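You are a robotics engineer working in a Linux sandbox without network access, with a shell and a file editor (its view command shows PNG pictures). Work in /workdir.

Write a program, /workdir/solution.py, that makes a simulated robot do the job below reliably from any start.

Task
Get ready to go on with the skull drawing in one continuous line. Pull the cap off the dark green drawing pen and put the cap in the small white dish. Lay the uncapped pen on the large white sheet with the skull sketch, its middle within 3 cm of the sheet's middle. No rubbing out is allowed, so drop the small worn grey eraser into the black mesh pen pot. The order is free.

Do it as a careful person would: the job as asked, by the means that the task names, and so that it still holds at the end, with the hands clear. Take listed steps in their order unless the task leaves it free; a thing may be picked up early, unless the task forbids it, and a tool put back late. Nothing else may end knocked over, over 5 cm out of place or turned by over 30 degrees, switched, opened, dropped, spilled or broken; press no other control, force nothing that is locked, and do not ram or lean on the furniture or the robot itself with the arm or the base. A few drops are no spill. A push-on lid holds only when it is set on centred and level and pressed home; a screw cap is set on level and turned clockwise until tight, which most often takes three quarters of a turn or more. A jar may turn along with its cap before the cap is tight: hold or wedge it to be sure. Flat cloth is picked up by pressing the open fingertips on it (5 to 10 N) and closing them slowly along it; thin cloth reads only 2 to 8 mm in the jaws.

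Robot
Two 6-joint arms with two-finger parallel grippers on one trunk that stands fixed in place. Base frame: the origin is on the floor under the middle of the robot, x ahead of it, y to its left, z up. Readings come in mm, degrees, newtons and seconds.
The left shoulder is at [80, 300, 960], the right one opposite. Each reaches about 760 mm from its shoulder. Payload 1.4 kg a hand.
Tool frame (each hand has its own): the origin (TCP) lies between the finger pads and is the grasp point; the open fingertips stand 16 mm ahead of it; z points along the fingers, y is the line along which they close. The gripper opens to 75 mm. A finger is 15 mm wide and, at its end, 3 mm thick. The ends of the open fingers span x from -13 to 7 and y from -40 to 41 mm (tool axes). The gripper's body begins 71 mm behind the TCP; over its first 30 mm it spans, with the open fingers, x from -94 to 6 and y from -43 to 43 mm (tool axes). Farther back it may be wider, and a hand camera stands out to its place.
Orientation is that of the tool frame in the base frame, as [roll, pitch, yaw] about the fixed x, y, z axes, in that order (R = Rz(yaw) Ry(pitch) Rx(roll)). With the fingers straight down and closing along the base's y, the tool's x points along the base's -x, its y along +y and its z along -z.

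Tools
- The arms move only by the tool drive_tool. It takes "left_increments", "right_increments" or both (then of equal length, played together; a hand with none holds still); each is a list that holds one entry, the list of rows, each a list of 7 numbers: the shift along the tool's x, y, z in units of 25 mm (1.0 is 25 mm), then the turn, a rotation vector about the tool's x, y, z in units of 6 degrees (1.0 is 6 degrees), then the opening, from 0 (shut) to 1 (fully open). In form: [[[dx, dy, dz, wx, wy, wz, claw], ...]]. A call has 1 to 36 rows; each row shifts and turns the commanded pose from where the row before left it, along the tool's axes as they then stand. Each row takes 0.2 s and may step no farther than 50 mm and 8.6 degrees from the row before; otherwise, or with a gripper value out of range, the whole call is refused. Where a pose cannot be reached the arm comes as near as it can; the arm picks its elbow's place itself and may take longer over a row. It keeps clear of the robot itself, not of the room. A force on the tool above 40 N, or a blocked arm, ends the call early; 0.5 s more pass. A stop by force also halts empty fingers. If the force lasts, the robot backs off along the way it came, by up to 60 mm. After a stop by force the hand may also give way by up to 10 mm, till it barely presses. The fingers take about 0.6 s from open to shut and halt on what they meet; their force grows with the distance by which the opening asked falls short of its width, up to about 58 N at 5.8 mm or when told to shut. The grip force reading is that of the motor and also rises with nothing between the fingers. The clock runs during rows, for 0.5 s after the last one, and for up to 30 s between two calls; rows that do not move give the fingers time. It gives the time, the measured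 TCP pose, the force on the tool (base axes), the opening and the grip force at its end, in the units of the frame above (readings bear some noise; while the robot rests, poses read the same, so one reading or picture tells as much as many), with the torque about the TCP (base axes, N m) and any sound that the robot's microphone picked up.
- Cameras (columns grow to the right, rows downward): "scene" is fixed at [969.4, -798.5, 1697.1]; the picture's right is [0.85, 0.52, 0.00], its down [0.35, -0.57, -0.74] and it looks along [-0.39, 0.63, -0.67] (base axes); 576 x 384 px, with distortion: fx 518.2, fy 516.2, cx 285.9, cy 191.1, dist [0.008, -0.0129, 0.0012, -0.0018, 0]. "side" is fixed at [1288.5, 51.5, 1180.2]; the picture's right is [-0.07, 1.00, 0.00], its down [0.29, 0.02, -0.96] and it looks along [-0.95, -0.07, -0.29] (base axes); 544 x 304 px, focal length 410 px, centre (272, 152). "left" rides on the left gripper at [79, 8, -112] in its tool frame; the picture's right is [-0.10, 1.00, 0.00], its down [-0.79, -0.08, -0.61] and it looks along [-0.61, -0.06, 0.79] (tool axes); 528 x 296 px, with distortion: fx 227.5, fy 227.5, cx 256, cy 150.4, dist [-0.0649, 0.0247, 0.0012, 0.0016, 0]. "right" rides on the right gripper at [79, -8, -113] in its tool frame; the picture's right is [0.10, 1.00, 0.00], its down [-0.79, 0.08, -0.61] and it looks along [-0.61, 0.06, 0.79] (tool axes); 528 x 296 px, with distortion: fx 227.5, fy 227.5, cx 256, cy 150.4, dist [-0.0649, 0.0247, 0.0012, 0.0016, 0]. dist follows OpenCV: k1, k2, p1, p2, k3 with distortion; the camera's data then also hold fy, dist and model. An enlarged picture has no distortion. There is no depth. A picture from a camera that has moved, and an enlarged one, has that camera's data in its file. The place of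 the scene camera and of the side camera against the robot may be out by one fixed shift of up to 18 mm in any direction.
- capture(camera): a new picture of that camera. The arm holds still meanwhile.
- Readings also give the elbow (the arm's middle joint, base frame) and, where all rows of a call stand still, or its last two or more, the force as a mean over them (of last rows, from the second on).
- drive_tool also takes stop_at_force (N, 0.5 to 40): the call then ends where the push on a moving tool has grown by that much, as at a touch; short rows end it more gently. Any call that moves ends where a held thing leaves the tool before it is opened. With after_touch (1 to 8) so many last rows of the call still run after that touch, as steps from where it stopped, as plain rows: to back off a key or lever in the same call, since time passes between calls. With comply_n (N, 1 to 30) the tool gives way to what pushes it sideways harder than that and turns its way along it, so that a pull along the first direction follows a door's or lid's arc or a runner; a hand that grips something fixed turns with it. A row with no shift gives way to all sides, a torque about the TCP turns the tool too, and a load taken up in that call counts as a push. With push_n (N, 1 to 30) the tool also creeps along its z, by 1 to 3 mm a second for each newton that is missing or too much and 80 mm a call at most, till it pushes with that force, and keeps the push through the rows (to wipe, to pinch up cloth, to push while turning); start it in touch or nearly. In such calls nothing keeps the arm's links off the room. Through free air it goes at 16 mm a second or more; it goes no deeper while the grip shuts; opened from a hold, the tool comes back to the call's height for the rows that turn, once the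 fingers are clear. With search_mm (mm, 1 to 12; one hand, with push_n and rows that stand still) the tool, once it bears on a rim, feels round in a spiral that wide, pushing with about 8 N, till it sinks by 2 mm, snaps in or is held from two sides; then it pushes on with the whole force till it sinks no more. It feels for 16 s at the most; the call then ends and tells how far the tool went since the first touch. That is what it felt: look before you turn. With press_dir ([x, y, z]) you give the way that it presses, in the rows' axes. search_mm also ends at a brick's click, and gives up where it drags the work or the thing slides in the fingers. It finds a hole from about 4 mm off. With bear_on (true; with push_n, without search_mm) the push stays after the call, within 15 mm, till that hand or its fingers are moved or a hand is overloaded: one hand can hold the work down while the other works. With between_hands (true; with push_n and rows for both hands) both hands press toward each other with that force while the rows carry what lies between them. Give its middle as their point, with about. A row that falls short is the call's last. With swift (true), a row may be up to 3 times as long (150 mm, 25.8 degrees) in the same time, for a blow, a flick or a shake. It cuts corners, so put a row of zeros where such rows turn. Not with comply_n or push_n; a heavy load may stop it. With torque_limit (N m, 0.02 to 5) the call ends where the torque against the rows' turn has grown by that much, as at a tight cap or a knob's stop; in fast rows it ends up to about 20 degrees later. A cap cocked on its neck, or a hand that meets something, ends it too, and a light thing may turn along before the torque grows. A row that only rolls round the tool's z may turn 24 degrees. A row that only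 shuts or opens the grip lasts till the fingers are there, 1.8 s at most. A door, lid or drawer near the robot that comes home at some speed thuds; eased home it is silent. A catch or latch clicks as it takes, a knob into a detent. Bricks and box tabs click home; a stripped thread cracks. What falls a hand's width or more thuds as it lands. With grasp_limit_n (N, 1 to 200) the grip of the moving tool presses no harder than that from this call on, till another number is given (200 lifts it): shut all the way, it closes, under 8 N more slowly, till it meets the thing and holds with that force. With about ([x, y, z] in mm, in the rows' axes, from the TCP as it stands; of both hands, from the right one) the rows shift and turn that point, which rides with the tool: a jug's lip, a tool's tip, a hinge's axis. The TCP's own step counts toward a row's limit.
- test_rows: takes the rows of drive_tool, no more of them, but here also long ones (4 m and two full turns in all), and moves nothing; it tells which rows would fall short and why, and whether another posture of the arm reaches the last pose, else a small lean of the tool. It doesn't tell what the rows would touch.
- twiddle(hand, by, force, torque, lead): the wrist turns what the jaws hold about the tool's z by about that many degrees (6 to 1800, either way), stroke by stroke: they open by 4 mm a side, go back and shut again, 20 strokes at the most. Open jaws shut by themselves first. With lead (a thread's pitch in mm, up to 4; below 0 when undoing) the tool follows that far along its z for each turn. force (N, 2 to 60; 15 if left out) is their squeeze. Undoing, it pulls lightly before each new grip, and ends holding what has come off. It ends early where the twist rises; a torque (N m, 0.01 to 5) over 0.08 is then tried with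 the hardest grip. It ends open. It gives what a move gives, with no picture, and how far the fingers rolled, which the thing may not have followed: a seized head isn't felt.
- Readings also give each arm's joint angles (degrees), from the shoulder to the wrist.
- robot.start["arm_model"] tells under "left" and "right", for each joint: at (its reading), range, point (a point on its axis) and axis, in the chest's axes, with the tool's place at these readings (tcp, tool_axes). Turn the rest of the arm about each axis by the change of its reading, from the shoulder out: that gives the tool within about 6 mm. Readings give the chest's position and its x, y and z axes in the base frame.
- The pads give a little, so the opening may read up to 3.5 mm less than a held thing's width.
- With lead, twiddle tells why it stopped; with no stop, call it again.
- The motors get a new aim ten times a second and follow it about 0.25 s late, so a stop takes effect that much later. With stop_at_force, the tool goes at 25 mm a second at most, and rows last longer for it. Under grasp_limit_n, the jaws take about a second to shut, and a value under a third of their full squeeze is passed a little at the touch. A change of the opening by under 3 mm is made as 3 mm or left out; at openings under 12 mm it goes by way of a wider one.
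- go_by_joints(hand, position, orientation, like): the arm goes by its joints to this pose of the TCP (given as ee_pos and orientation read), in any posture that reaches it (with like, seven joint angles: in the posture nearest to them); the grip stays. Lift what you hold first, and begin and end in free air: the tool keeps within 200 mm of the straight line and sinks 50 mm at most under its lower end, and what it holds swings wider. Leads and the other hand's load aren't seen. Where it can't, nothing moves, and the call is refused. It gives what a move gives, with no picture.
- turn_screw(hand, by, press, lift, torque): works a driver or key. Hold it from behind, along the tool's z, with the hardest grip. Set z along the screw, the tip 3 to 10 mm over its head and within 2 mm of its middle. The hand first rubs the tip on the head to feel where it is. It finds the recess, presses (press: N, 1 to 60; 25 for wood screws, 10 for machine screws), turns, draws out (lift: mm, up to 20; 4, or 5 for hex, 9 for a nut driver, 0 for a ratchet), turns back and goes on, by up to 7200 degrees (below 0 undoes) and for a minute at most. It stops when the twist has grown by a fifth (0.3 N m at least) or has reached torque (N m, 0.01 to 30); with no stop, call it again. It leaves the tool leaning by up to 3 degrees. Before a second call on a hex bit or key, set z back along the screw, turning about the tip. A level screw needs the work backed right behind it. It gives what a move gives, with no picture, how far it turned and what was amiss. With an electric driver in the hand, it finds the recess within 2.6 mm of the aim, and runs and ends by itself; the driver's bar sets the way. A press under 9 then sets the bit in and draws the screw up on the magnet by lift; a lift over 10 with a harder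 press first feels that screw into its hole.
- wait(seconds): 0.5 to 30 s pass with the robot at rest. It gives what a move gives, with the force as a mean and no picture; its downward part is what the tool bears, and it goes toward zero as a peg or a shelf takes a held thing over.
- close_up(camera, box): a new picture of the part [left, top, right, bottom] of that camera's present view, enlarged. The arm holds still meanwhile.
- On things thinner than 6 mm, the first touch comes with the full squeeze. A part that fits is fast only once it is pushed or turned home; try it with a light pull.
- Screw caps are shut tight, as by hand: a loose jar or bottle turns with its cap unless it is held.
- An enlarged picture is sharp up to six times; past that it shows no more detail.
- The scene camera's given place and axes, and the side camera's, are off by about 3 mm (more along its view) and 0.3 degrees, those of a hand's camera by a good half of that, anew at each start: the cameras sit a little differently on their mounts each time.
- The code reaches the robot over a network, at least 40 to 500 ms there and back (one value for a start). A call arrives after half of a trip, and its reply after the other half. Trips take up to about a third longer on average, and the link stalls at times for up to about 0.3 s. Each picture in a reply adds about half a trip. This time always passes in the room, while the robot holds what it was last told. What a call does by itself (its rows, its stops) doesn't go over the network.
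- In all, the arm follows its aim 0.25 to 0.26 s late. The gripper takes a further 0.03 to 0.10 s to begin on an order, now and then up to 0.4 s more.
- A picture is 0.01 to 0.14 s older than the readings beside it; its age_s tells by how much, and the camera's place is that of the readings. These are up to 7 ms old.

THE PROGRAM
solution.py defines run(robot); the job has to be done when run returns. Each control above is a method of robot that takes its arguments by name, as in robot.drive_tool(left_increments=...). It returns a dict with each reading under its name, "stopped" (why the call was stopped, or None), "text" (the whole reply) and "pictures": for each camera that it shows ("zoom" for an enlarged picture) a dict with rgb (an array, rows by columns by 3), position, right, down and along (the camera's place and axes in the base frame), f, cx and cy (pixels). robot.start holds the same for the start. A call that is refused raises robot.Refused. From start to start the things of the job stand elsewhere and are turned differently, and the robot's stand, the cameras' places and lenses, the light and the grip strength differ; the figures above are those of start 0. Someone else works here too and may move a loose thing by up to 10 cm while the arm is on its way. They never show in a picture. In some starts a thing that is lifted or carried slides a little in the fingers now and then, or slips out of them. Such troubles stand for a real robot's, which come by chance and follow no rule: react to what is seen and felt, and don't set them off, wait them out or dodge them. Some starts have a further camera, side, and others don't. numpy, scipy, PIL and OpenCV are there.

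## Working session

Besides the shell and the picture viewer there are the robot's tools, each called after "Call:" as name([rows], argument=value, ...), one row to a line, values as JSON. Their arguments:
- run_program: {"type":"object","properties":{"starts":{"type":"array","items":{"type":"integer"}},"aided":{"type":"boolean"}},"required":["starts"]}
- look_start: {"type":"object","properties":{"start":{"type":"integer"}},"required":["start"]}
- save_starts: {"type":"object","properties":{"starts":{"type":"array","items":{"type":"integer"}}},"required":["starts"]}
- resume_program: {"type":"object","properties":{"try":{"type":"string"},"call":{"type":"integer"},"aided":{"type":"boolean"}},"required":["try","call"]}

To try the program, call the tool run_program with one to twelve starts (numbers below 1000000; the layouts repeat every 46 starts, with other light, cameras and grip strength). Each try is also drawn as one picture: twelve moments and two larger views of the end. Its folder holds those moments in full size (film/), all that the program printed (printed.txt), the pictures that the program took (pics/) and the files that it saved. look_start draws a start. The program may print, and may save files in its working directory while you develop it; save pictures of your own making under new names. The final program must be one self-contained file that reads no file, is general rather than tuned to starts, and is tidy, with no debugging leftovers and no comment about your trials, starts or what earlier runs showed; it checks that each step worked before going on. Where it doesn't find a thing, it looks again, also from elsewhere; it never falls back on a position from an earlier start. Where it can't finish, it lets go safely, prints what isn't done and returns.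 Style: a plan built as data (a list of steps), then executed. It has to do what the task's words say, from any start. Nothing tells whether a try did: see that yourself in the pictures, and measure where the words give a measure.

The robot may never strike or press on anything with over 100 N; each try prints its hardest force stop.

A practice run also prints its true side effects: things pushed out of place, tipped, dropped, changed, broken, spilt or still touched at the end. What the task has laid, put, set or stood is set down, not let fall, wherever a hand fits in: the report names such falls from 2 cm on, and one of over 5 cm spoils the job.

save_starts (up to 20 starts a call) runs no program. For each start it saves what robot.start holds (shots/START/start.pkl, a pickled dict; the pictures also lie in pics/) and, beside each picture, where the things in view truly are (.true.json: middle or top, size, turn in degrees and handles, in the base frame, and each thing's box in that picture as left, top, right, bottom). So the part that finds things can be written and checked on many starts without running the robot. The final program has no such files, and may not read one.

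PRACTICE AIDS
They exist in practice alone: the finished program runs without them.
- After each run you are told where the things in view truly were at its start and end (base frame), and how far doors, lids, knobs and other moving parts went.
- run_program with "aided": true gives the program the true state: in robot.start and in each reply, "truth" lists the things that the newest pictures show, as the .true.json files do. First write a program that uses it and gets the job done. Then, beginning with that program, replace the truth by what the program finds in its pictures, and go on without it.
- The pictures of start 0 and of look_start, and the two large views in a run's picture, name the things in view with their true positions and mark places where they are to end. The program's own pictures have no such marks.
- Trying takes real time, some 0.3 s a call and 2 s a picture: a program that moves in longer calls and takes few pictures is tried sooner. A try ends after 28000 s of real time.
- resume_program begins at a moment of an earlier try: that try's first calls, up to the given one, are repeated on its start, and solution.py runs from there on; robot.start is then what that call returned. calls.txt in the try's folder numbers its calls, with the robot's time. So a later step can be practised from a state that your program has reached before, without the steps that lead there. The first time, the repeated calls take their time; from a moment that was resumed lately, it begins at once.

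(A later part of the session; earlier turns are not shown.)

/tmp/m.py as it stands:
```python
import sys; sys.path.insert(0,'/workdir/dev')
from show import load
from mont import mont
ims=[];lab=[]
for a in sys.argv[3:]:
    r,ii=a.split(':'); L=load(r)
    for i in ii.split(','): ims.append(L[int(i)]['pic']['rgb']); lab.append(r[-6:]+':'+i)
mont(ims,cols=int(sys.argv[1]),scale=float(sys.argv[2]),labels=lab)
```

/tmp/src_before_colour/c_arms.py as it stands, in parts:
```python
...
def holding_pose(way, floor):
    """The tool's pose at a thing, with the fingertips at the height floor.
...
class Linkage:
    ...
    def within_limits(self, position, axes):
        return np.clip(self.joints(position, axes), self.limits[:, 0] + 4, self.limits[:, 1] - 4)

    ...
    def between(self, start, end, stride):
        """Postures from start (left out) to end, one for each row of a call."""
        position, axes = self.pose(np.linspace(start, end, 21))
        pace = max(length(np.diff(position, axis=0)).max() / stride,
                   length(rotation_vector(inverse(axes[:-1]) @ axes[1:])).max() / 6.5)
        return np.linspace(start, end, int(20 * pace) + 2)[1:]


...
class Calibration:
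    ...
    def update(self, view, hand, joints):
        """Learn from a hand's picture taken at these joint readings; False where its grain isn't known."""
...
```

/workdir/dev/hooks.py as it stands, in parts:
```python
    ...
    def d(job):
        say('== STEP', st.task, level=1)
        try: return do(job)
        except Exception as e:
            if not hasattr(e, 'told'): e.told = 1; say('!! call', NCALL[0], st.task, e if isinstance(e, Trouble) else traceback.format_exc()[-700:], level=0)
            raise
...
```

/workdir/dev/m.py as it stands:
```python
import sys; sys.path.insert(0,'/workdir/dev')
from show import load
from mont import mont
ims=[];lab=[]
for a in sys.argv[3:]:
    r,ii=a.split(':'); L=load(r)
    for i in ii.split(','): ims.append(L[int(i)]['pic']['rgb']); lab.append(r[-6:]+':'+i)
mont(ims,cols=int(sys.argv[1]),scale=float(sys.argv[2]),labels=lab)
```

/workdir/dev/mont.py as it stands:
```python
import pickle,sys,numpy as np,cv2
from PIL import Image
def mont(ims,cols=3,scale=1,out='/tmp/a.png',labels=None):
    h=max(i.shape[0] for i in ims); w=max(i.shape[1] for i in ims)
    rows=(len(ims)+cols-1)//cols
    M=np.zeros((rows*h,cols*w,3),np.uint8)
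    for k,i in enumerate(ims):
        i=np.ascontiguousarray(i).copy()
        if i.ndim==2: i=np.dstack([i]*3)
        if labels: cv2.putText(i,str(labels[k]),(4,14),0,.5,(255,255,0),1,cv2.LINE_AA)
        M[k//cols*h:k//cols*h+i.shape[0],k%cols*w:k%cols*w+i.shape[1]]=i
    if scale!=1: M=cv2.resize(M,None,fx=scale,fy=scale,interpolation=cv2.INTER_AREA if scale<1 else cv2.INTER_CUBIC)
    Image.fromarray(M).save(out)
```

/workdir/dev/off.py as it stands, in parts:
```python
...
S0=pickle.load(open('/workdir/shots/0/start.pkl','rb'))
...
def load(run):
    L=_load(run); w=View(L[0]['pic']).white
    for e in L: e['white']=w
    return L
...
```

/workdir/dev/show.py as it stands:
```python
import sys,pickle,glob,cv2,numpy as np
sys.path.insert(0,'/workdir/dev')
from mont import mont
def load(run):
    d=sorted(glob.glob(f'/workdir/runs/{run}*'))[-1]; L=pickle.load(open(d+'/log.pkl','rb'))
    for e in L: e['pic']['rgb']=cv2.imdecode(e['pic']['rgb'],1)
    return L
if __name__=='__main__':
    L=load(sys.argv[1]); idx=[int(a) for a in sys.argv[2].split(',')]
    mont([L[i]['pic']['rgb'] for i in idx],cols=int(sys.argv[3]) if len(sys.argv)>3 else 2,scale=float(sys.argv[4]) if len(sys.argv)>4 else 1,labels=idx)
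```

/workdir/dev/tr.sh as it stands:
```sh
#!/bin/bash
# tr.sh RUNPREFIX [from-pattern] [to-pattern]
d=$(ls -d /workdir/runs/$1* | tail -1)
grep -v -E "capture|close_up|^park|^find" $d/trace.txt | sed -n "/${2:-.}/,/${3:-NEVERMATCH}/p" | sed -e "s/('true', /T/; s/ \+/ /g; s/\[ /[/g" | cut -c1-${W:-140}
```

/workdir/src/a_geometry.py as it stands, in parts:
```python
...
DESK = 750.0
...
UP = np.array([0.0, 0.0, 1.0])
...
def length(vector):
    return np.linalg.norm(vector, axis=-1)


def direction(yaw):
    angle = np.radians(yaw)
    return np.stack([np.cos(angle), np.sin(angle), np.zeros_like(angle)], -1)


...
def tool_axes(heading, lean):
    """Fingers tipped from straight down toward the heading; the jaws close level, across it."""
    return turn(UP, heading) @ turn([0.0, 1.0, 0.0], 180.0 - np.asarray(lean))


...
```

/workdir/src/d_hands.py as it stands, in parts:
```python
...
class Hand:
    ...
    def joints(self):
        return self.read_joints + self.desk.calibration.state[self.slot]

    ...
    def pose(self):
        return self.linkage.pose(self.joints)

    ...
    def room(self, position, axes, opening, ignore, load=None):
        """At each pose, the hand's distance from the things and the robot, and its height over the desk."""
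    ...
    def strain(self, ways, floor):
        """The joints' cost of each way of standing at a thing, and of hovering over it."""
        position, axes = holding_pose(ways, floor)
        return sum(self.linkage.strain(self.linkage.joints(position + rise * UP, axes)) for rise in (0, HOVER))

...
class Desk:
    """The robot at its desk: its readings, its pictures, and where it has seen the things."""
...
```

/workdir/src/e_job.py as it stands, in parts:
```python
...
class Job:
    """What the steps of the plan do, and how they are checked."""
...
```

Call:
run_program(starts=[62,3,4,7], aided=true)

```text
start 62: the program ran to its end; ended at 91 s after 65 calls; force stops 0; side effects: none; picture: runs/022_start62/film.png
truly, at the start (base frame, mm): drawing pen middle [411.0, 12.0, 756.0], turned 133.0 degrees; mixing dish middle [247.0, 253.0, 765.0], turned -150.0 degrees; drawing sheet middle [639.0, 209.0, 750.0], its own corners [[390.0, 250.0, 750.0], [679.0, -42.0, 758.0], [890.0, 169.0, 754.0], [593.0, 465.0, 754.0]], 100% lying open; worn eraser middle [553.0, -134.0, 754.0], turned -45.0 degrees; pen pot middle [527.0, -53.0, 799.0], turned 54.0 degrees; blank sheet middle [441.0, 527.0, 750.0], its own corners [[262.0, 500.0, 750.0], [407.0, 349.0, 753.0], [620.0, 555.0, 757.0], [475.0, 706.0, 750.0]], 100% lying open; brown wrapping paper middle [297.0, 514.0, 752.0], its own corners [[133.0, 507.0, 750.0], [330.0, 389.0, 752.0], [475.0, 516.0, 753.0], [217.0, 689.0, 756.0]], 100% lying open; buff packing paper middle [318.0, 542.0, 752.0], its own corners [[117.0, 575.0, 756.0], [341.0, 357.0, 760.0], [509.0, 515.0, 761.0], [286.0, 745.0, 756.0]], 100% lying open; pen cap middle [367.0, -27.0, 756.0], turned 133.0 degrees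; white pastel pencil middle [640.0, 547.0, 754.0], turned -52.0 degrees; model skull middle [782.0, 496.0, 826.0], turned -5.0 degrees
truly, at the end (base frame, mm): drawing pen middle [411.0, 12.0, 756.0], turned 133.0 degrees; mixing dish middle [247.0, 253.0, 765.0], turned -150.0 degrees; drawing sheet middle [639.0, 209.0, 750.0], its own corners [[390.0, 250.0, 750.0], [679.0, -42.0, 758.0], [890.0, 169.0, 754.0], [593.0, 465.0, 754.0]], 100% lying open; worn eraser middle [499.0, 12.0, 764.0], turned -70.0 degrees; pen pot middle [512.0, 13.0, 799.0], turned 55.0 degrees; brown wrapping paper middle [297.0, 514.0, 752.0], its own corners [[133.0, 507.0, 750.0], [330.0, 389.0, 752.0], [475.0, 516.0, 753.0], [217.0, 689.0, 756.0]], 100% lying open; buff packing paper middle [318.0, 542.0, 752.0], its own corners [[117.0, 575.0, 756.0], [341.0, 357.0, 760.0], [509.0, 515.0, 761.0], [286.0, 745.0, 756.0]], 100% lying open; blank sheet middle [441.0, 527.0, 750.0], its own corners [[262.0, 500.0, 750.0], [407.0, 349.0, 753.0], [620.0, 555.0, 757.0], [475.0, 706.0, 750.0]], 100% lying open; white pastel pencil middle [640.0, 547.0, 754.0], turned -52.0 degrees; turntable plate middle [594.0, 764.0, 788.0], turned to -0.0 degrees (shut 0.0, open 360.0); model turntable middle [594.0, 764.0, 765.0], turned -45.0 degrees
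truly, parts that move: turntable plate turns from 0 (shut) to 360 (open) degrees: -0 at the start, -0 to -0 on the way, -0 at the end
!! call 27 take the jaws read 0 mm, which is not the eraser
The job is done.
calls 65 pics 32 cpu 9

start 3: the program ran to its end; ended at 53 s after 43 calls; force stops 0; side effects: none; picture: runs/022_start3/film.png
truly, at the start (base frame, mm): drawing pen middle [376.0, 48.0, 756.0], turned 133.0 degrees; mixing dish middle [249.0, 139.0, 765.0], turned -82.0 degrees; drawing sheet middle [603.0, 245.0, 750.0], its own corners [[354.0, 285.0, 750.0], [643.0, -7.0, 758.0], [854.0, 204.0, 754.0], [557.0, 501.0, 754.0]], 100% lying open; worn eraser middle [545.0, -215.0, 754.0], turned -117.0 degrees; pen pot middle [510.0, -78.0, 799.0], turned -175.0 degrees; blank sheet middle [406.0, 563.0, 750.0], its own corners [[226.0, 535.0, 750.0], [372.0, 384.0, 753.0], [585.0, 591.0, 757.0], [440.0, 741.0, 750.0]], 100% lying open; brown wrapping paper middle [262.0, 550.0, 752.0], its own corners [[98.0, 543.0, 750.0], [294.0, 424.0, 752.0], [439.0, 551.0, 753.0], [181.0, 724.0, 756.0]], 100% lying open; pen cap middle [332.0, 9.0, 756.0], turned 133.0 degrees; buff packing paper middle [283.0, 578.0, 752.0], its own corners [[81.0, 611.0, 756.0], [306.0, 392.0, 760.0], [474.0, 550.0, 761.0], [251.0, 780.0, 756.0]], 100% lying open; white pastel pencil middle [605.0, 582.0, 754.0], turned -52.0 degrees; ink bottle cap middle [809.0, 341.0, 803.0], turned -25.0 degrees; ink bottle middle [809.0, 341.0, 778.0], turned -25.0 degrees; model skull middle [747.0, 531.0, 826.0], turned -5.0 degrees
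truly, at the end (base frame, mm): drawing pen middle [376.0, 48.0, 756.0], turned 133.0 degrees; mixing dish middle [249.0, 139.0, 765.0], turned -82.0 degrees; drawing sheet middle [603.0, 245.0, 750.0], its own corners [[354.0, 285.0, 750.0], [643.0, -7.0, 758.0], [854.0, 204.0, 754.0], [557.0, 501.0, 754.0]], 100% lying open; worn eraser middle [512.0, -74.0, 758.0], turned -89.0 degrees; pen pot middle [510.0, -78.0, 799.0], turned -175.0 degrees; brown wrapping paper middle [262.0, 550.0, 752.0], its own corners [[98.0, 543.0, 750.0], [294.0, 424.0, 752.0], [439.0, 551.0, 753.0], [181.0, 724.0, 756.0]], 100% lying open; buff packing paper middle [283.0, 578.0, 752.0], its own corners [[81.0, 611.0, 756.0], [306.0, 392.0, 760.0], [474.0, 550.0, 761.0], [251.0, 780.0, 756.0]], 100% lying open; blank sheet middle [406.0, 563.0, 750.0], its own corners [[226.0, 535.0, 750.0], [372.0, 384.0, 753.0], [585.0, 591.0, 757.0], [440.0, 741.0, 750.0]], 100% lying open; white pastel pencil middle [605.0, 582.0, 754.0], turned -52.0 degrees; turntable plate middle [559.0, 799.0, 788.0], turned to -0.0 degrees (shut 0.0, open 360.0); model turntable middle [559.0, 799.0, 765.0], turned -45.0 degrees
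truly, parts that move: turntable plate turns from 0 (shut) to 360 (open) degrees: -0 at the start, -0 to -0 on the way, -0 at the end
!! crowding None pot [513.6 -76.3   0. ]
The job is done.
calls 43 pics 24 cpu 20

start 4: the program ran to its end; ended at 125 s after 85 calls; force stops 0; side effects: pen pot was pushed out of place; picture: runs/022_start4/film.png
truly, at the start (base frame, mm): drawing pen middle [411.0, 12.0, 756.0], turned 133.0 degrees; mixing dish middle [301.0, 132.0, 765.0], turned -87.0 degrees; drawing sheet middle [639.0, 209.0, 750.0], its own corners [[390.0, 250.0, 750.0], [679.0, -42.0, 758.0], [890.0, 169.0, 754.0], [593.0, 465.0, 754.0]], 100% lying open; worn eraser middle [473.0, -228.0, 754.0], turned -149.0 degrees; pen pot middle [512.0, -99.0, 799.0], turned 143.0 degrees; blank sheet middle [441.0, 527.0, 750.0], its own corners [[262.0, 500.0, 750.0], [407.0, 349.0, 753.0], [620.0, 555.0, 757.0], [475.0, 706.0, 750.0]], 100% lying open; brown wrapping paper middle [297.0, 514.0, 752.0], its own corners [[133.0, 507.0, 750.0], [330.0, 389.0, 752.0], [475.0, 516.0, 753.0], [217.0, 689.0, 756.0]], 100% lying open; buff packing paper middle [318.0, 542.0, 752.0], its own corners [[117.0, 575.0, 756.0], [341.0, 357.0, 760.0], [509.0, 515.0, 761.0], [286.0, 745.0, 756.0]], 100% lying open; pen cap middle [367.0, -27.0, 756.0], turned 133.0 degrees; white pastel pencil middle [640.0, 547.0, 754.0], turned -52.0 degrees; model skull middle [782.0, 496.0, 826.0], turned -5.0 degrees
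truly, at the end (base frame, mm): drawing pen middle [411.0, 12.0, 756.0], turned 133.0 degrees; mixing dish middle [301.0, 132.0, 765.0], turned -87.0 degrees; drawing sheet middle [639.0, 209.0, 750.0], its own corners [[390.0, 250.0, 750.0], [679.0, -42.0, 758.0], [890.0, 169.0, 754.0], [593.0, 465.0, 754.0]], 100% lying open; worn eraser middle [460.0, -43.0, 765.0], turned 134.0 degrees; pen pot middle [479.0, -46.0, 799.0], turned 151.0 degrees; brown wrapping paper middle [297.0, 514.0, 752.0], its own corners [[133.0, 507.0, 750.0], [330.0, 389.0, 752.0], [475.0, 516.0, 753.0], [217.0, 689.0, 756.0]], 100% lying open; buff packing paper middle [318.0, 542.0, 752.0], its own corners [[117.0, 575.0, 756.0], [341.0, 357.0, 760.0], [509.0, 515.0, 761.0], [286.0, 745.0, 756.0]], 100% lying open; blank sheet middle [441.0, 527.0, 750.0], its own corners [[262.0, 500.0, 750.0], [407.0, 349.0, 753.0], [620.0, 555.0, 757.0], [475.0, 706.0, 750.0]], 100% lying open; white pastel pencil middle [640.0, 547.0, 754.0], turned -52.0 degrees; turntable plate middle [594.0, 764.0, 788.0], turned to -0.0 degrees (shut 0.0, open 360.0); model turntable middle [594.0, 764.0, 765.0], turned -45.0 degrees
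truly, parts that move: turntable plate turns from 0 (shut) to 360 (open) degrees: -0 at the start, -0 to -0 on the way, -0 at the end
!! crowding (array([ 580.8, -106.9,  190. ,  180. ,   20. ,   -3. ]), 36) pot [509.9 -94.4   0. ]
!! call 32 park the right hand has no clear route
!! call 32 park the right hand has no clear route
The job is done.
calls 85 pics 40 cpu 12

start 7: the program ran to its end; ended at 40 s after 43 calls; force stops 0; side effects: none; picture: runs/022_start7/film.png
truly, at the start (base frame, mm): drawing pen middle [376.0, 48.0, 756.0], turned 133.0 degrees; mixing dish middle [346.0, 197.0, 765.0], turned 176.0 degrees; drawing sheet middle [603.0, 245.0, 750.0], its own corners [[354.0, 285.0, 750.0], [643.0, -7.0, 758.0], [854.0, 204.0, 754.0], [557.0, 501.0, 754.0]], 100% lying open; worn eraser middle [530.0, -234.0, 754.0], turned 131.0 degrees; pen pot middle [596.0, -107.0, 799.0], turned 158.0 degrees; blank sheet middle [406.0, 563.0, 750.0], its own corners [[226.0, 535.0, 750.0], [372.0, 384.0, 753.0], [585.0, 591.0, 757.0], [440.0, 741.0, 750.0]], 100% lying open; brown wrapping paper middle [262.0, 550.0, 752.0], its own corners [[98.0, 543.0, 750.0], [294.0, 424.0, 752.0], [439.0, 551.0, 753.0], [181.0, 724.0, 756.0]], 100% lying open; buff packing paper middle [283.0, 578.0, 752.0], its own corners [[81.0, 611.0, 756.0], [306.0, 392.0, 760.0], [474.0, 550.0, 761.0], [251.0, 780.0, 756.0]], 100% lying open; pen cap middle [332.0, 9.0, 756.0], turned 133.0 degrees; white pastel pencil middle [605.0, 582.0, 754.0], turned -52.0 degrees; ink bottle cap middle [809.0, 341.0, 803.0], turned -25.0 degrees; ink bottle middle [809.0, 341.0, 778.0], turned -25.0 degrees; model skull middle [747.0, 531.0, 826.0], turned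 -5.0 degrees
truly, at the end (base frame, mm): drawing pen middle [376.0, 48.0, 756.0], turned 133.0 degrees; mixing dish middle [346.0, 197.0, 765.0], turned 176.0 degrees; drawing sheet middle [603.0, 245.0, 750.0], its own corners [[354.0, 285.0, 750.0], [643.0, -7.0, 758.0], [854.0, 204.0, 754.0], [557.0, 501.0, 754.0]], 100% lying open; worn eraser middle [596.0, -126.0, 758.0], turned -174.0 degrees; pen pot middle [596.0, -107.0, 799.0], turned 158.0 degrees; brown wrapping paper middle [262.0, 550.0, 752.0], its own corners [[98.0, 543.0, 750.0], [294.0, 424.0, 752.0], [439.0, 551.0, 753.0], [181.0, 724.0, 756.0]], 100% lying open; buff packing paper middle [283.0, 578.0, 752.0], its own corners [[81.0, 611.0, 756.0], [306.0, 392.0, 760.0], [474.0, 550.0, 761.0], [251.0, 780.0, 756.0]], 100% lying open; blank sheet middle [406.0, 563.0, 750.0], its own corners [[226.0, 535.0, 750.0], [372.0, 384.0, 753.0], [585.0, 591.0, 757.0], [440.0, 741.0, 750.0]], 100% lying open; white pastel pencil middle [605.0, 582.0, 754.0], turned -52.0 degrees; turntable plate middle [559.0, 799.0, 788.0], turned to -0.0 degrees (shut 0.0, open 360.0)
truly, parts that move: turntable plate turns from 0 (shut) to 360 (open) degrees: -0 at the start, -0 to -0 on the way, -0 at the end
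!! crowding None pot [ 593.6 -105.7    0. ]
The job is done.
calls 43 pics 24 cpu 6
```

```bash
cd /workdir && W=165 dev/tr.sh 022_start4 "crowding" "take right eraser" | grep -v -E "see (sheet|dish|capped)"; echo; W=165 dev/tr.sh 022_start62 "take right" "!!" | grep -v -E "see (sheet|dish|capped)"; grep "see pot" runs/022_start62/trace.txt | cut -c1-110
```

```text
!! crowding (array([580.8, -106.9, 190. , 180. , 20. , -3. ]), 36) pot [509.9 -94.4 0. ]
 26 38.4 r n16 [498.1 -141.8 821.4] lean 4.1 roll -3.9 lag [-2. 3.1 -5.8] F [-14.0, -5.9, -0.3] w 19.9 23.2 
 cal r True [0.6 -4.8 -0.7] s [1.8 -5.2 -10.7]
 28 42.2 r n9 [578.3 -104.4 838.3] lean 19.4 roll 0.0 lag [-0.3 1.1 -1.7] F [4.8, 1.1, 0.2] w 19.9 23.6 
 cal r True [0.1 -1.8 -3. ] s [1.5 -6.4 -11.8]
 30 44.7 r n3 [578.8 -106.2 794.8] lean 19.5 roll -0.2 lag [0.6 0.3 4.8] F [12.4, 5.3, -1.3] w 19.9 22.8 
 31 47.5 r n4 [578.7 -106.6 794.3] lean 19.4 roll -0.2 lag [0.7 0.7 5.3] F [4.6, 1.8, -1.2] w 25.7 0.2 
 32 50.4 r n10 [562.6 -113.6 900.7] lean 18.8 roll -0.2 lag [0.8 1.1 7.8] F [7.3, 2.6, 0.1] w 25.7 0.1 
!! call 32 park the right hand has no clear route
let_go
!! call 32 park the right hand has no clear route
 see pot pic 17 [505.6 -63.8 0. ] 0.78/0.85 T[508.0, -65.0, 799.0])
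 see pot pic 18 [505.6 -62.3 0. ] 0.83/0.89 T[508.0, -65.0, 799.0])
== check drop the eraser into the pot False
== STEP drop the eraser into the pot
fetch eraser
 see eraser pic 19 [576. -106.6 192. ] 0.82/1.00 T[577.0, -110.0, 754.0])
 see eraser pic 20 [577. -106.3 200. ] 0.85/1.00 T[577.0, -110.0, 754.0])
shift_pot
 37 54.4 r n1 [562.7 -113.2 908.9] lean 19.3 roll -0.2 lag [0.8 0.8 -0.4] F [-1.7, -1.4, 1.3] w 35.9 0.0 
 38 57.8 r n11 [510.8 -101.9 895.5] lean 19.1 roll 0.0 lag [1.1 1.4 4.8] F [10.8, 4.8, 1.1] w 35.9 0.1 
 cal r True [-1.4 0.9 0.6] s [0.6 -7. -13. ]
 see pot pic 22 [505.5 -62.7 0. ] 0.77/0.87 T[508.0, -65.0, 799.0])
 see eraser pic 22 [575.4 -107.2 197. ] 0.82/1.00 T[577.0, -110.0, 754.0])
 41 60.7 r n2 [512.9 -99. 883.5] lean 20.4 roll -0.0 lag [0.1 -0.3 2.6] F [-5.6, -2.8, -1.5] w 35.9 0.1 
 cal r True [0.3 -0.6 0.3] s [0.4 -7.7 -13.6]
 see pot pic 24 [505.6 -63.3 0. ] 0.78/0.85 T[508.0, -65.0, 799.0])
 44 63.8 r n4 [514. -100.3 854.2] lean 21.3 roll -0.0 lag [-1.8 -1.5 -8.4] F [-4.3, -0.9, 2.6] w 35.9 0.0 
 45 66.7 r n1 [513.2 -100.6 850. ] lean 21.2 roll -0.0 lag [-1.1 -1.2 -4.1] F [0.6, 1.3, 1.4] w 2.7 20.1 {'grasp_limit_n': 20} 
 46 68.0 r n2 [508.7 -103.5 856.7] lean 19.6 roll -0.3 lag [3.6 1.8 7.2] F [-6.7, -1.8, -3.3] w 2.7 20.0 
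 47 69.5 r n3 [483.7 -81.5 866.5] lean 20.4 roll 0.2 lag [2.7 1.5 8.6] F [9.3, 5.0, -0.3] w 2.7 19.7 
 48 70.8 r n2 [484.2 -81.8 850.9] lean 21.7 roll -0.3 lag [1.7 1.3 5.7] F [9.4, 4.5, -0.4] w 2.7 19.8 
 49 71.9 r n1 [484. -82.3 850.3] lean 21.7 roll -0.2 lag [1.9 1.8 1.3] F [5.9, 2.8, 2.9] w 2.7 19.8 
 50 73.5 r n4 [486.1 -80.8 849.4] lean 22.4 roll -0.1 lag [-0.2 0.3 2.2] F [2.1, 1.6, 0.4] w 38.6 0.1 
 51 75.2 r n4 [485.3 -82.5 883.9] lean 21.7 roll -0.1 lag [0.8 1.7 9.1] F [2.8, 0.0, -2.4] w 38.6 0.0 
 52 79.4 r n17 [301.3 -481.7 947.6] lean 0.4 roll -0.4 lag [-1.3 1.7 2.4] F [4.2, -1.7, 0.5] w 38.6 0.0 
 see pot pic 25 [476.9 -44.8 0. ] 0.74/1.00 T[479.0, -46.0, 799.0])
 see pot pic 26 [478. -44.8 0. ] 0.82/1.00 T[479.0, -46.0, 799.0])
take right eraser

take right eraser
 14 12.7 r n1 [300.8 -488. 949.1] lean 2.8 roll -1.6 lag [0.2 -0.7 4.2] F [-0.7, 1.4, -2.1] w 52.0 0.0 
 15 17.6 r n20 [558. -205.5 887.9] lean 43.4 roll 0.2 lag [1.9 1.5 -1.9] F [-11.5, 0.0, -0.8] w 52.0 0.0 
 cal r True [-1.8 1.7 -7.9] s [11.5 -10.8 -11.1]
 see eraser pic 11 [566.2 -139.8 5. ] 0.86/1.00 T[553.0, -134.0, 754.0])
 see pot pic 12 [539. -54.3 0. ] 0.74/1.00 T[527.0, -53.0, 799.0])
 18 21.8 r n9 [567.7 -148.9 812.1] lean 44.7 roll -1.0 lag [-3.5 2.7 -8.1] F [6.5, -0.1, 0.2] w 52.0 0.1 
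 cal r True [-0.4 1.3 0.4] s [11.6 -10.5 -11.4]
 see eraser pic 13 [566.8 -140.6 5. ] 0.84/1.00 T[553.0, -134.0, 754.0])
 20 24.0 r n3 [561.7 -147. 780.3] lean 44.2 roll 0.3 lag [-2.7 1.1 -7.3] F [-6.0, -0.6, 3.1] w 52.0 0.0 
 cal r True [0.2 0.1 -0.5] s [12. -10.1 -12.1]
 see eraser pic 14 [567. -141.1 11. ] 0.58/0.92 T[553.0, -134.0, 754.0])
 22 25.9 r n1 [558.5 -151. 767.4] lean 44.0 roll 0.6 lag [1.2 -1.5 5.1] F [5.6, -0.1, -0.9] w 52.0 0.1 
 23 26.9 r n1 [559.5 -151.8 767.5] lean 44.2 roll 0.5 lag [3.9 -3.3 4.9] F [9.5, 0.8, -2.7] w 52.0 0.1 
 24 27.9 r n1 [561.3 -153.7 768. ] lean 43.7 roll 0.3 lag [4.7 -3.2 4.4] F [-4.1, 1.8, -0.5] w 52.0 0.1 
 25 28.9 r n1 [563.9 -153.7 769.4] lean 43.8 roll -0.3 lag [3.1 -3.1 -1. ] F [-8.7, 0.6, 2.1] w 52.0 0.1 
 26 29.9 r n1 [564.9 -153.5 767.8] lean 43.9 roll -0.4 lag [2.1 -3.4 -4.4] F [-5.9, 0.7, 0.0] w 52.0 0.1 
 27 33.3 r n1 [567.9 -155.8 766.4] lean 43.9 roll -1.1 lag [-0.9 -1.1 -2.9] F [-5.2, 0.3, 0.1] w 0.0 25.8 {'grasp_limit_n': 25} 
!! call 27 take the jaws read 0 mm, which is not the eraser
take right eraser
 33 44.5 r n1 [302.2 -479.3 948.9] lean 0.2 roll 0.1 lag [-2.2 -0.7 1.1] F [3.9, -1.0, 0.3] w 52.0 0.0 
 34 49.3 r n20 [541.6 -194.8 847. ] lean 43.8 roll 9.5 lag [-1.2 2.8 -3.2] F [-9.5, 1.0, -0.1] w 52.0 0.0 
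 cal r True [0.9 -1.5 -4.2] s [8.9 -8.5 -12.3]
 see eraser pic 17 [574.1 -125.5 -6. ] 0.84/1.00 T[564.0, -122.0, 754.0])
 see pot pic 18 [521.9 13.7 0. ] 0.82/1.00 T[512.0, 13.0, 799.0])
 37 55.1 r n18 [532. -121.8 881.3] lean 25.2 roll -0.4 lag [0.7 0.6 5.8] F [3.4, 0.2, 0.6] w 52.0 0.1 
 cal r True [-3.5 6.6 3.6] s [11.2 -6.5 -18. ]
 see eraser pic 19 [574.9 -124.5 -6. ] 0.78/1.00 T[564.0, -122.0, 754.0])
 see pot pic 20 None T[512.0, 13.0, 799.0])
 40 58.9 r n8 [568.6 -120.8 819.1] lean 27.6 roll 0.6 lag [-0. -1.9 -5.2] F [0.6, 0.4, 2.8] w 52.0 0.0 
 cal r True [-1.3 2.6 -0.6] s [11.3 -5.4 -18.4]
 see eraser pic 21 [574.9 -123.5 -6. ] 0.77/1.00 T[564.0, -122.0, 754.0])
 42 61.5 r n4 [568.8 -121.7 784.7] lean 26.4 roll 0.2 lag [-2.1 -2.9 -7.7] F [0.1, 1.4, 2.2] w 52.0 0.1 
 cal r True [-0.1 0.2 -0.2] s [11.5 -4.8 -19. ]
 see eraser pic 22 [575.4 -123. -6. ] 0.74/1.00 T[564.0, -122.0, 754.0])
 44 63.2 r n1 [565.7 -121.7 781. ] lean 25.9 roll 0.0 lag [-2.7 -3.2 -7.4] F [5.2, 2.2, 0.9] w 52.0 0.0 
 45 64.4 r n2 [564.2 -123. 767.5] lean 25.8 roll -0.0 lag [-2. -2.2 -9.8] F [-0.4, 0.0, 3.9] w 52.0 0.0 
 46 65.4 r n1 [564.1 -122.9 767.3] lean 25.8 roll -0.0 lag [-2. -2.3 -14.6] F [-1.6, 0.4, 5.1] w 52.0 0.2 
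 47 68.2 r n1 [567.7 -121. 768. ] lean 26.3 roll -0.1 lag [-5.6 -4.2 -15.2] F [2.0, 1.9, 3.0] w 19.2 22.0 {'grasp_limit_n': 25} 
 48 69.8 r n4 [564.3 -121.9 798.6] lean 25.2 roll -0.7 lag [3.6 1. 10.2] F [0.6, -0.3, -4.3] w 19.2 22.1 
deliver right pot
 49 73.3 r n13 [512.2 11.7 894.4] lean 35.0 roll -0.3 lag [1. 0.7 8.3] F [7.0, 5.1, 1.0] w 19.2 20.5 
 cal r True [-0.1 -1.2 -0.7] s [11.7 -4.9 -19.4]
 see pot pic 24 [522. 14.4 0. ] 0.80/0.77 T[512.0, 13.0, 799.0])
 52 75.7 r n1 [512.2 12.1 882.2] lean 35.9 roll -0.1 lag [1.6 1.5 8.9] F [5.9, 4.2, 0.2] w 19.2 20.4 
 cal r True [0.5 -0.4 -0.2] s [11.9 -5. -19.8]
 see pot pic 26 [521.5 14. 0. ] 0.81/0.72 T[512.0, 13.0, 799.0])
 55 78.2 r n2 [513.3 13.4 874. ] lean 36.7 roll 0.3 lag [0.7 0.6 1.7] F [3.4, 2.0, 0.7] w 19.2 21.0 
 56 79.3 r n2 [512.8 13.6 860.4] lean 37.0 roll 0.4 lag [0.1 -0.7 -7.9] F [0.3, -0.7, 1.4] w 19.2 21.4 
 see pot pic 27 [522.1 14. 0. ] 0.82/0.64 T[512.0, 13.0, 799.0])
 58 80.8 r n1 [511.5 12.6 859.8] lean 36.6 roll 0.2 lag [1.4 0.3 -1.4] F [-3.6, -4.3, 0.3] w 19.2 21.0 
 59 82.6 r n4 [512.9 13.4 861.6] lean 36.9 roll 0.2 lag [0. -0.4 -3.1] F [-3.7, -2.6, -0.4] w 30.8 0.1 
 60 84.2 r n4 [511.8 11.9 893.9] lean 35.5 roll -0.5 lag [1.2 1.5 13.7] F [-3.5, -4.2, -2.6] w 30.8 0.0 
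 61 89.2 r n21 [302.7 -480.4 947.8] lean 0.3 roll -0.2 lag [-2.7 0.4 2.3] F [6.3, -2.5, 0.9] w 30.8 0.2 
 see pot pic 28 [521.5 13.5 0. ] 0.77/1.00 T[512.0, 13.0, 799.0])
 see pot pic 29 [521.1 13.5 0. ] 0.78/1.00 T[512.0, 13.0, 799.0])
== check drop the eraser into the pot True
== check take the hands clear True
== check find the things on the desk True
 see pot pic 30 [521.5 13.5 0. ] 0.77/1.00 T[512.0, 13.0, 799.0])
 see pot pic 31 [521.1 13.5 0. ] 0.78/1.00 T[512.0, 13.0, 799.0])
== check drop the eraser into the pot True
== check take the hands clear True
   see pot pic 5 [531.3 -39.1   0. ] 0.72/1.00 ('true', [527.0, -53.0, 799.0])
   see pot pic 6 [532.4 -37.9   0. ] 0.74/1.00 ('true', [527.0, -53.0, 799.0])
   see pot pic 12 [539.  -54.3   0. ] 0.74/1.00 ('true', [527.0, -53.0, 799.0])
   see pot pic 18 [521.9  13.7   0. ] 0.82/1.00 ('true', [512.0, 13.0, 799.0])
   see pot pic 20 None ('true', [512.0, 13.0, 799.0])
   see pot pic 24 [522.   14.4   0. ] 0.80/0.77 ('true', [512.0, 13.0, 799.0])
   see pot pic 26 [521.5  14.    0. ] 0.81/0.72 ('true', [512.0, 13.0, 799.0])
   see pot pic 27 [522.1  14.    0. ] 0.82/0.64 ('true', [512.0, 13.0, 799.0])
   see pot pic 28 [521.5  13.5   0. ] 0.77/1.00 ('true', [512.0, 13.0, 799.0])
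   see pot pic 29 [521.1  13.5   0. ] 0.78/1.00 ('true', [512.0, 13.0, 799.0])
   see pot pic 30 [521.5  13.5   0. ] 0.77/1.00 ('true', [512.0, 13.0, 799.0])
   see pot pic 31 [521.1  13.5   0. ] 0.78/1.00 ('true', [512.0, 13.0, 799.0])
```

View /workdir/runs/022_start4/film.png

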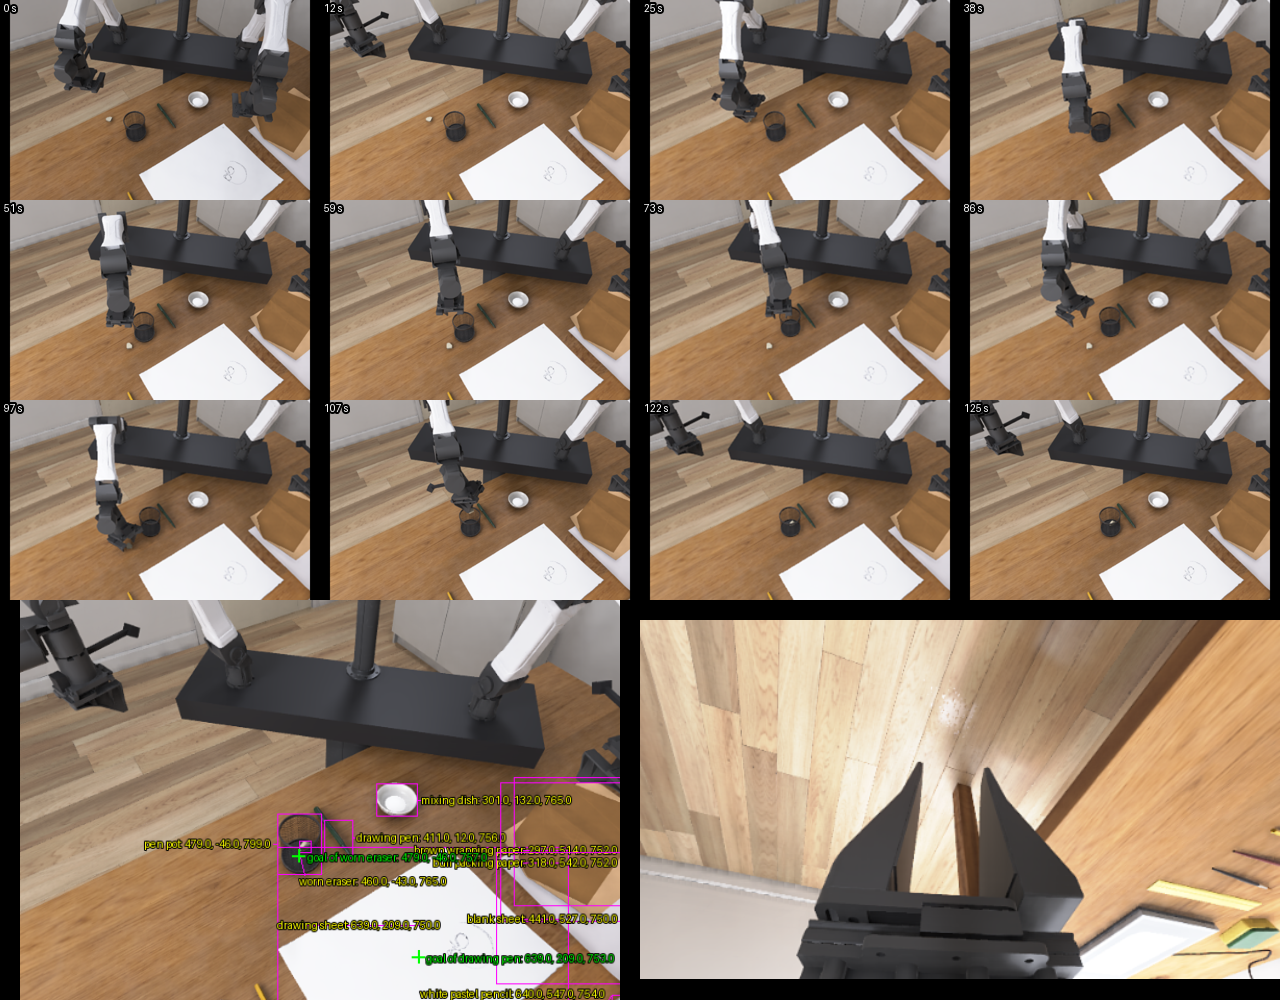

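```bash
cd /workdir && cat > dev/t14.py <<'EOF'
exec(open('/workdir/dev/off.py').read())
for r,ii in (('022_start62',(11,13,14,17)),('013_start16',(11,13,14)),('012_start16',(11,13,14)),('021_start146',(30,31,32,33,34))):
    L=load(r)
    for i in ii:
        e=L[i]; d=Desk(types.SimpleNamespace(start={**S0,**e['read']})); d.calibration.state=e['state']; h=d.hands[1]
        print(r,i,e['cam'],h.pose[0],'read',h.read_joints,'err',e['state'][9:], e['read']['right_joint angles'])
job=Job(types.SimpleNamespace(start=S0)); h=job.desk.hands[1]
for hd,ln in ((90,44),(80,44),(70,44),(90,38),(80,38),(60,38)):
    P,A=holding_pose(np.array([566,-140,0,hd,ln,0.]),DESK)
    print(hd,ln,[h.linkage.joints(P+u*UP-b*direction(hd),A).round() for u,b in ((0,0),(40,0),(120,57))], h.strain(np.array([[566,-140,0,hd,ln,0.]]).T,DESK))
EOF
OMP_NUM_THREADS=1 python3 dev/t14.py | sed 's/array//g'
```

```text
022_start62 11 right [ 556.16 -203.8   879.99] read [  2.34  57.72  45.67  76.47  45.62 -86.94] err [-0.69 -0.84  1.   -2.49  1.22  2.4 ] [2.3, 57.7, 0.0, 45.7, 76.5, 45.6, -86.9]
022_start62 13 right [ 567.38 -147.55  812.56] read [  8.22  58.63  60.46  50.54  45.54 -75.55] err [-0.54 -0.9   1.03 -2.5   1.23  2.42] [8.2, 58.5, 0.0, 60.7, 50.4, 45.5, -75.5]
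022_start62 14 right [ 561.86 -146.96  779.83] read [  8.44  60.91  63.51  45.91  45.9  -74.53] err [-0.54 -0.83  1.   -2.57  1.22  2.43] [8.4, 60.9, 0.0, 63.5, 45.9, 45.9, -74.6]
022_start62 17 right [ 542.49 -196.35  842.86] read [  3.23  67.95  33.94  87.15  45.4  -88.27] err [-0.69 -1.01  2.26 -3.97  1.32  3.04] [3.2, 67.8, 0.0, 34.1, 87.1, 45.4, -88.3]
013_start16 11 right [ 551.3  -214.44  885.01] read [  1.65  52.14  55.09  69.17  46.08 -82.65] err [-1.09 -0.91  0.89 -1.84  1.23  1.9 ] [1.6, 52.2, 0.0, 54.9, 69.3, 46.1, -82.7]
013_start16 13 right [ 566.1  -143.63  808.64] read [  9.02  59.87  58.65  52.2   45.46 -77.1 ] err [-0.87 -0.68  0.75 -2.03  1.24  2.04] [9.0, 59.9, 0.0, 58.5, 52.3, 45.5, -77.1]
013_start16 14 right [ 555.   -145.89  767.33] read [  8.96  59.05  70.3   37.73  46.94 -68.08] err [-0.65 -0.8   1.08 -2.3   1.19  2.2 ] [9.0, 59.1, 0.0, 70.2, 37.9, 46.9, -68.1]
012_start16 11 right [ 547.49 -212.11  884.13] read [  1.95  47.98  63.    61.36  46.49 -76.46] err [-1.14 -1.07  1.21 -1.97  1.02  1.83] [2.0, 48.0, 0.0, 62.9, 61.4, 46.5, -76.4]
012_start16 13 right [ 568.38 -142.97  810.23] read [  9.32  55.85  66.69  41.76  47.16 -67.66] err [-0.88 -0.88  1.02 -2.17  1.08  2.09] [9.3, 56.0, 0.0, 66.4, 42.0, 47.2, -67.8]
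012_start16 14 right [ 561.02 -148.66  767.41] read [  9.47  55.25  78.57  25.17  51.26 -55.48] err [-0.74 -0.81  1.   -2.44  1.15  2.45] [9.5, 55.2, 0.0, 78.6, 25.2, 51.2, -55.5]
021_start146 30 right [ 591.35 -138.33  888.49] read [18.2  39.54 81.3  19.08 97.2  10.22] err [ 0.34 -1.52  1.67 -3.11  0.09 -3.04] [18.2, 39.5, 0.0, 81.3, 19.1, 97.2, 10.2]
021_start146 31 scene [ 591.35 -138.33  888.49] read [18.2  39.54 81.3  19.08 97.2  10.22] err [ 0.34 -1.52  1.67 -3.11  0.09 -3.04] [18.2, 39.5, 0.0, 81.3, 19.1, 97.2, 10.2]
021_start146 32 right [ 599.02 -152.07  889.74] read [12.8  40.03 80.35 19.33 79.83 -7.55] err [ 0.4  -1.46  1.67 -3.22  0.15 -3.07] [12.8, 40.0, 0.0, 80.3, 19.4, 79.9, -7.5]
021_start146 33 scene [ 599.02 -152.07  889.74] read [12.8  40.03 80.35 19.33 79.83 -7.55] err [ 0.4  -1.46  1.67 -3.22  0.15 -3.07] [12.8, 40.0, 0.0, 80.3, 19.4, 79.9, -7.5]
021_start146 34 right [ 649.34 -136.7   803.09] read [13.46 60.09 63.66 16.75 80.   -7.44] err [ 0.13 -1.38  1.89 -3.39  0.17 -3.27] [13.5, 60.0, 0.0, 63.8, 16.6, 80.0, -7.4]
90 44 [([  8.,  66.,  56.,  51.,  46., -79.]), ([  8.,  63.,  53.,  57.,  46., -79.]), ([  1.,  62.,  35.,  81.,  46., -88.])] [1.69]
80 44 [([  8.,  59.,  70.,  34.,  49., -66.]), ([  8.,  55.,  68.,  40.,  49., -66.]), ([  2.,  48.,  62.,  59.,  47., -74.])] [0.]
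70 44 [([  9.,  54.,  81.,  20.,  53., -53.]), ([  9.,  50.,  80.,  26.,  53., -53.]), ([  3.,  39.,  79.,  42.,  50., -60.])] [0.]
90 38 [([ 10.,  66.,  54.,  53.,  53., -78.]), ([ 10.,  63.,  51.,  59.,  53., -78.]), ([  3.,  62.,  33.,  82.,  52., -86.])] [2.4]
80 38 [([ 10.,  60.,  66.,  39.,  55., -65.]), ([ 10.,  56.,  64.,  45.,  55., -65.]), ([  4.,  49.,  59.,  62.,  53., -73.])] [0.08]
60 38 [([ 12.,  52.,  83.,  18.,  63., -42.]), ([ 12.,  48.,  81.,  24.,  63., -42.]), ([  6.,  34.,  85.,  36.,  60., -47.])] [0.]
```

```bash
cd /workdir && OMP_NUM_THREADS=1 python3 dev/m.py 3 0.9 022_start62:11,13,14,12,15,16; cat runs/022_start62/calls.txt | sed -n '20,28p' | cut -c1-330
```

```text
20 24.0 s drive_tool
21 24.3 s capture
22 25.9 s drive_tool
23 26.9 s drive_tool
24 27.9 s drive_tool
25 28.9 s drive_tool
26 29.9 s drive_tool
27 33.3 s drive_tool
28 35.8 s drive_tool
```

View /tmp/a.png

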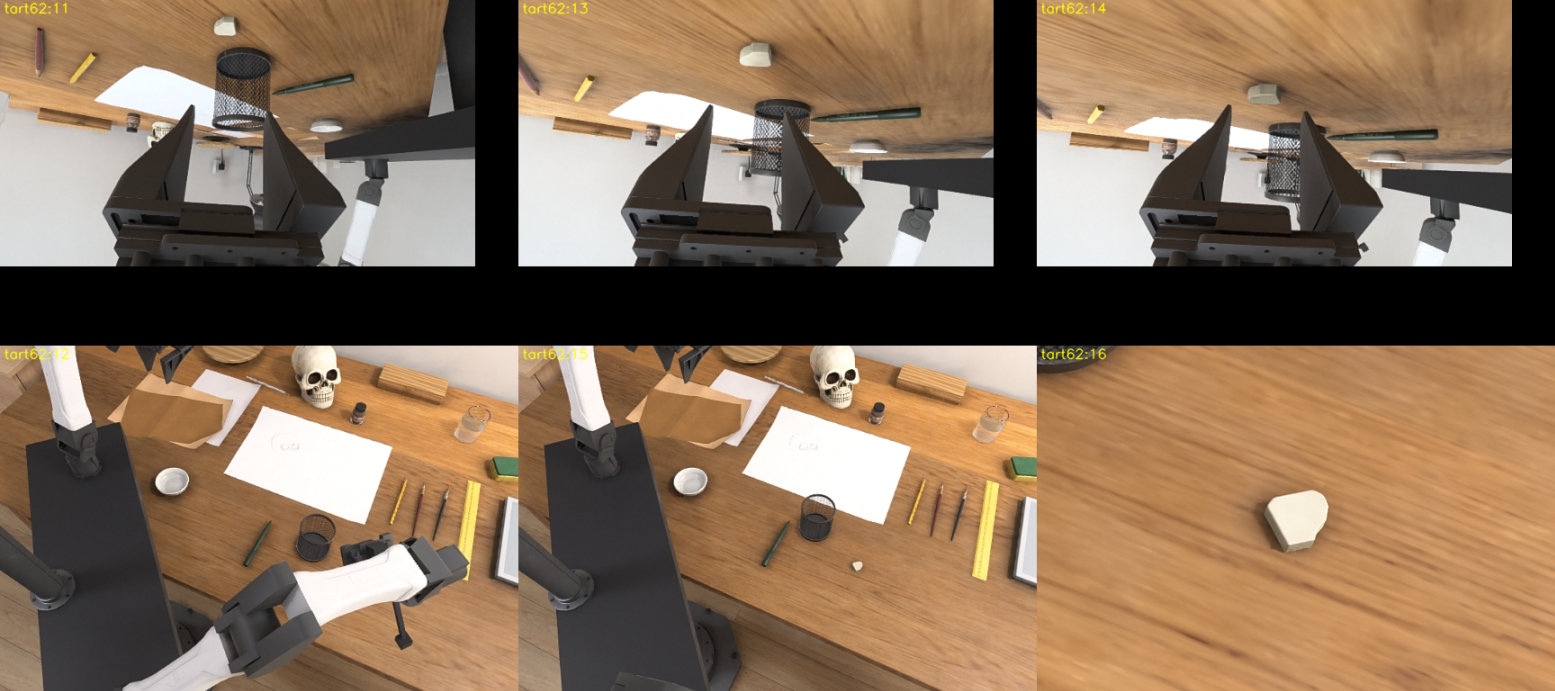

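```bash
cd /workdir && cat > dev/t15.py <<'EOF'
exec(open('/workdir/dev/off.py').read())
L=load('022_start4'); e=L[17]
d=Desk(types.SimpleNamespace(start={**S0,**e['read']})); d.calibration.state=e['state']; h=d.hands[1]; d.spots.update(e['spots'])
print(h.pose[0],h.joints,d.spots)
position,axes=h.rest,tool_axes(30*h.side,0); ends=[h.pose,(position,axes)]
for level in (0,180,220):
    raised=[(np.r_[at[:2],max(at[2],DESK+level)],a) for at,a in ends]
    stops=[h.joints]+[h.linkage.within_limits(*p) for p in (*raised,ends[1])]
    path=np.vstack([stops[0]]+[h.linkage.between(s,t,35) for s,t in zip(stops,stops[1:]) if length(t-s)>.1])
    P,A=h.linkage.pose(path); r=h.room(P,A,h.width,[])
    print(level,stops[1],r[0][:14].round(),r[1][:14].round())
EOF
OMP_NUM_THREADS=1 python3 dev/t15.py
```

```text
[ 562.55 -113.57  900.66] [20.66 64.76 22.85 73.96 93.69 10.2 ] {'sheet': array([637.89, 212.24, -45.38]), 'dish': array([304.1 , 134.98,   0.  ]), 'capped pen': array([ 411.55,   16.33, -137.86]), 'pot': array([509.25, -96.96,   0.  ])}
0 [20.66 64.77 35.75 73.96 93.69 10.2 ] [ 36.  15.   1.   1.   3.  35.  66.  97. 127. 156. 185. 212. 235. 225.] [133. 113.  94.  76.  86.  96. 106. 115. 124. 132. 140. 148. 154. 160.]
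180 [20.66 66.22 35.75 81.61 93.69 10.2 ] [ 36.  18.   4.   5.  -4.   8.  41.  74. 106. 138. 168. 198. 226. 227.] [133. 114.  97.  82.  69.  81.  92. 103. 114. 124. 133. 141. 149. 157.]
220 [20.66 62.36 35.75 84.   93.69 10.2 ] [ 36.  26.  18.  12.   3.  27.  59.  93. 126. 158. 189. 219. 241. 233.] [133. 122. 113. 107. 101. 113. 123. 134. 144. 153. 161. 169. 177. 183.]
```

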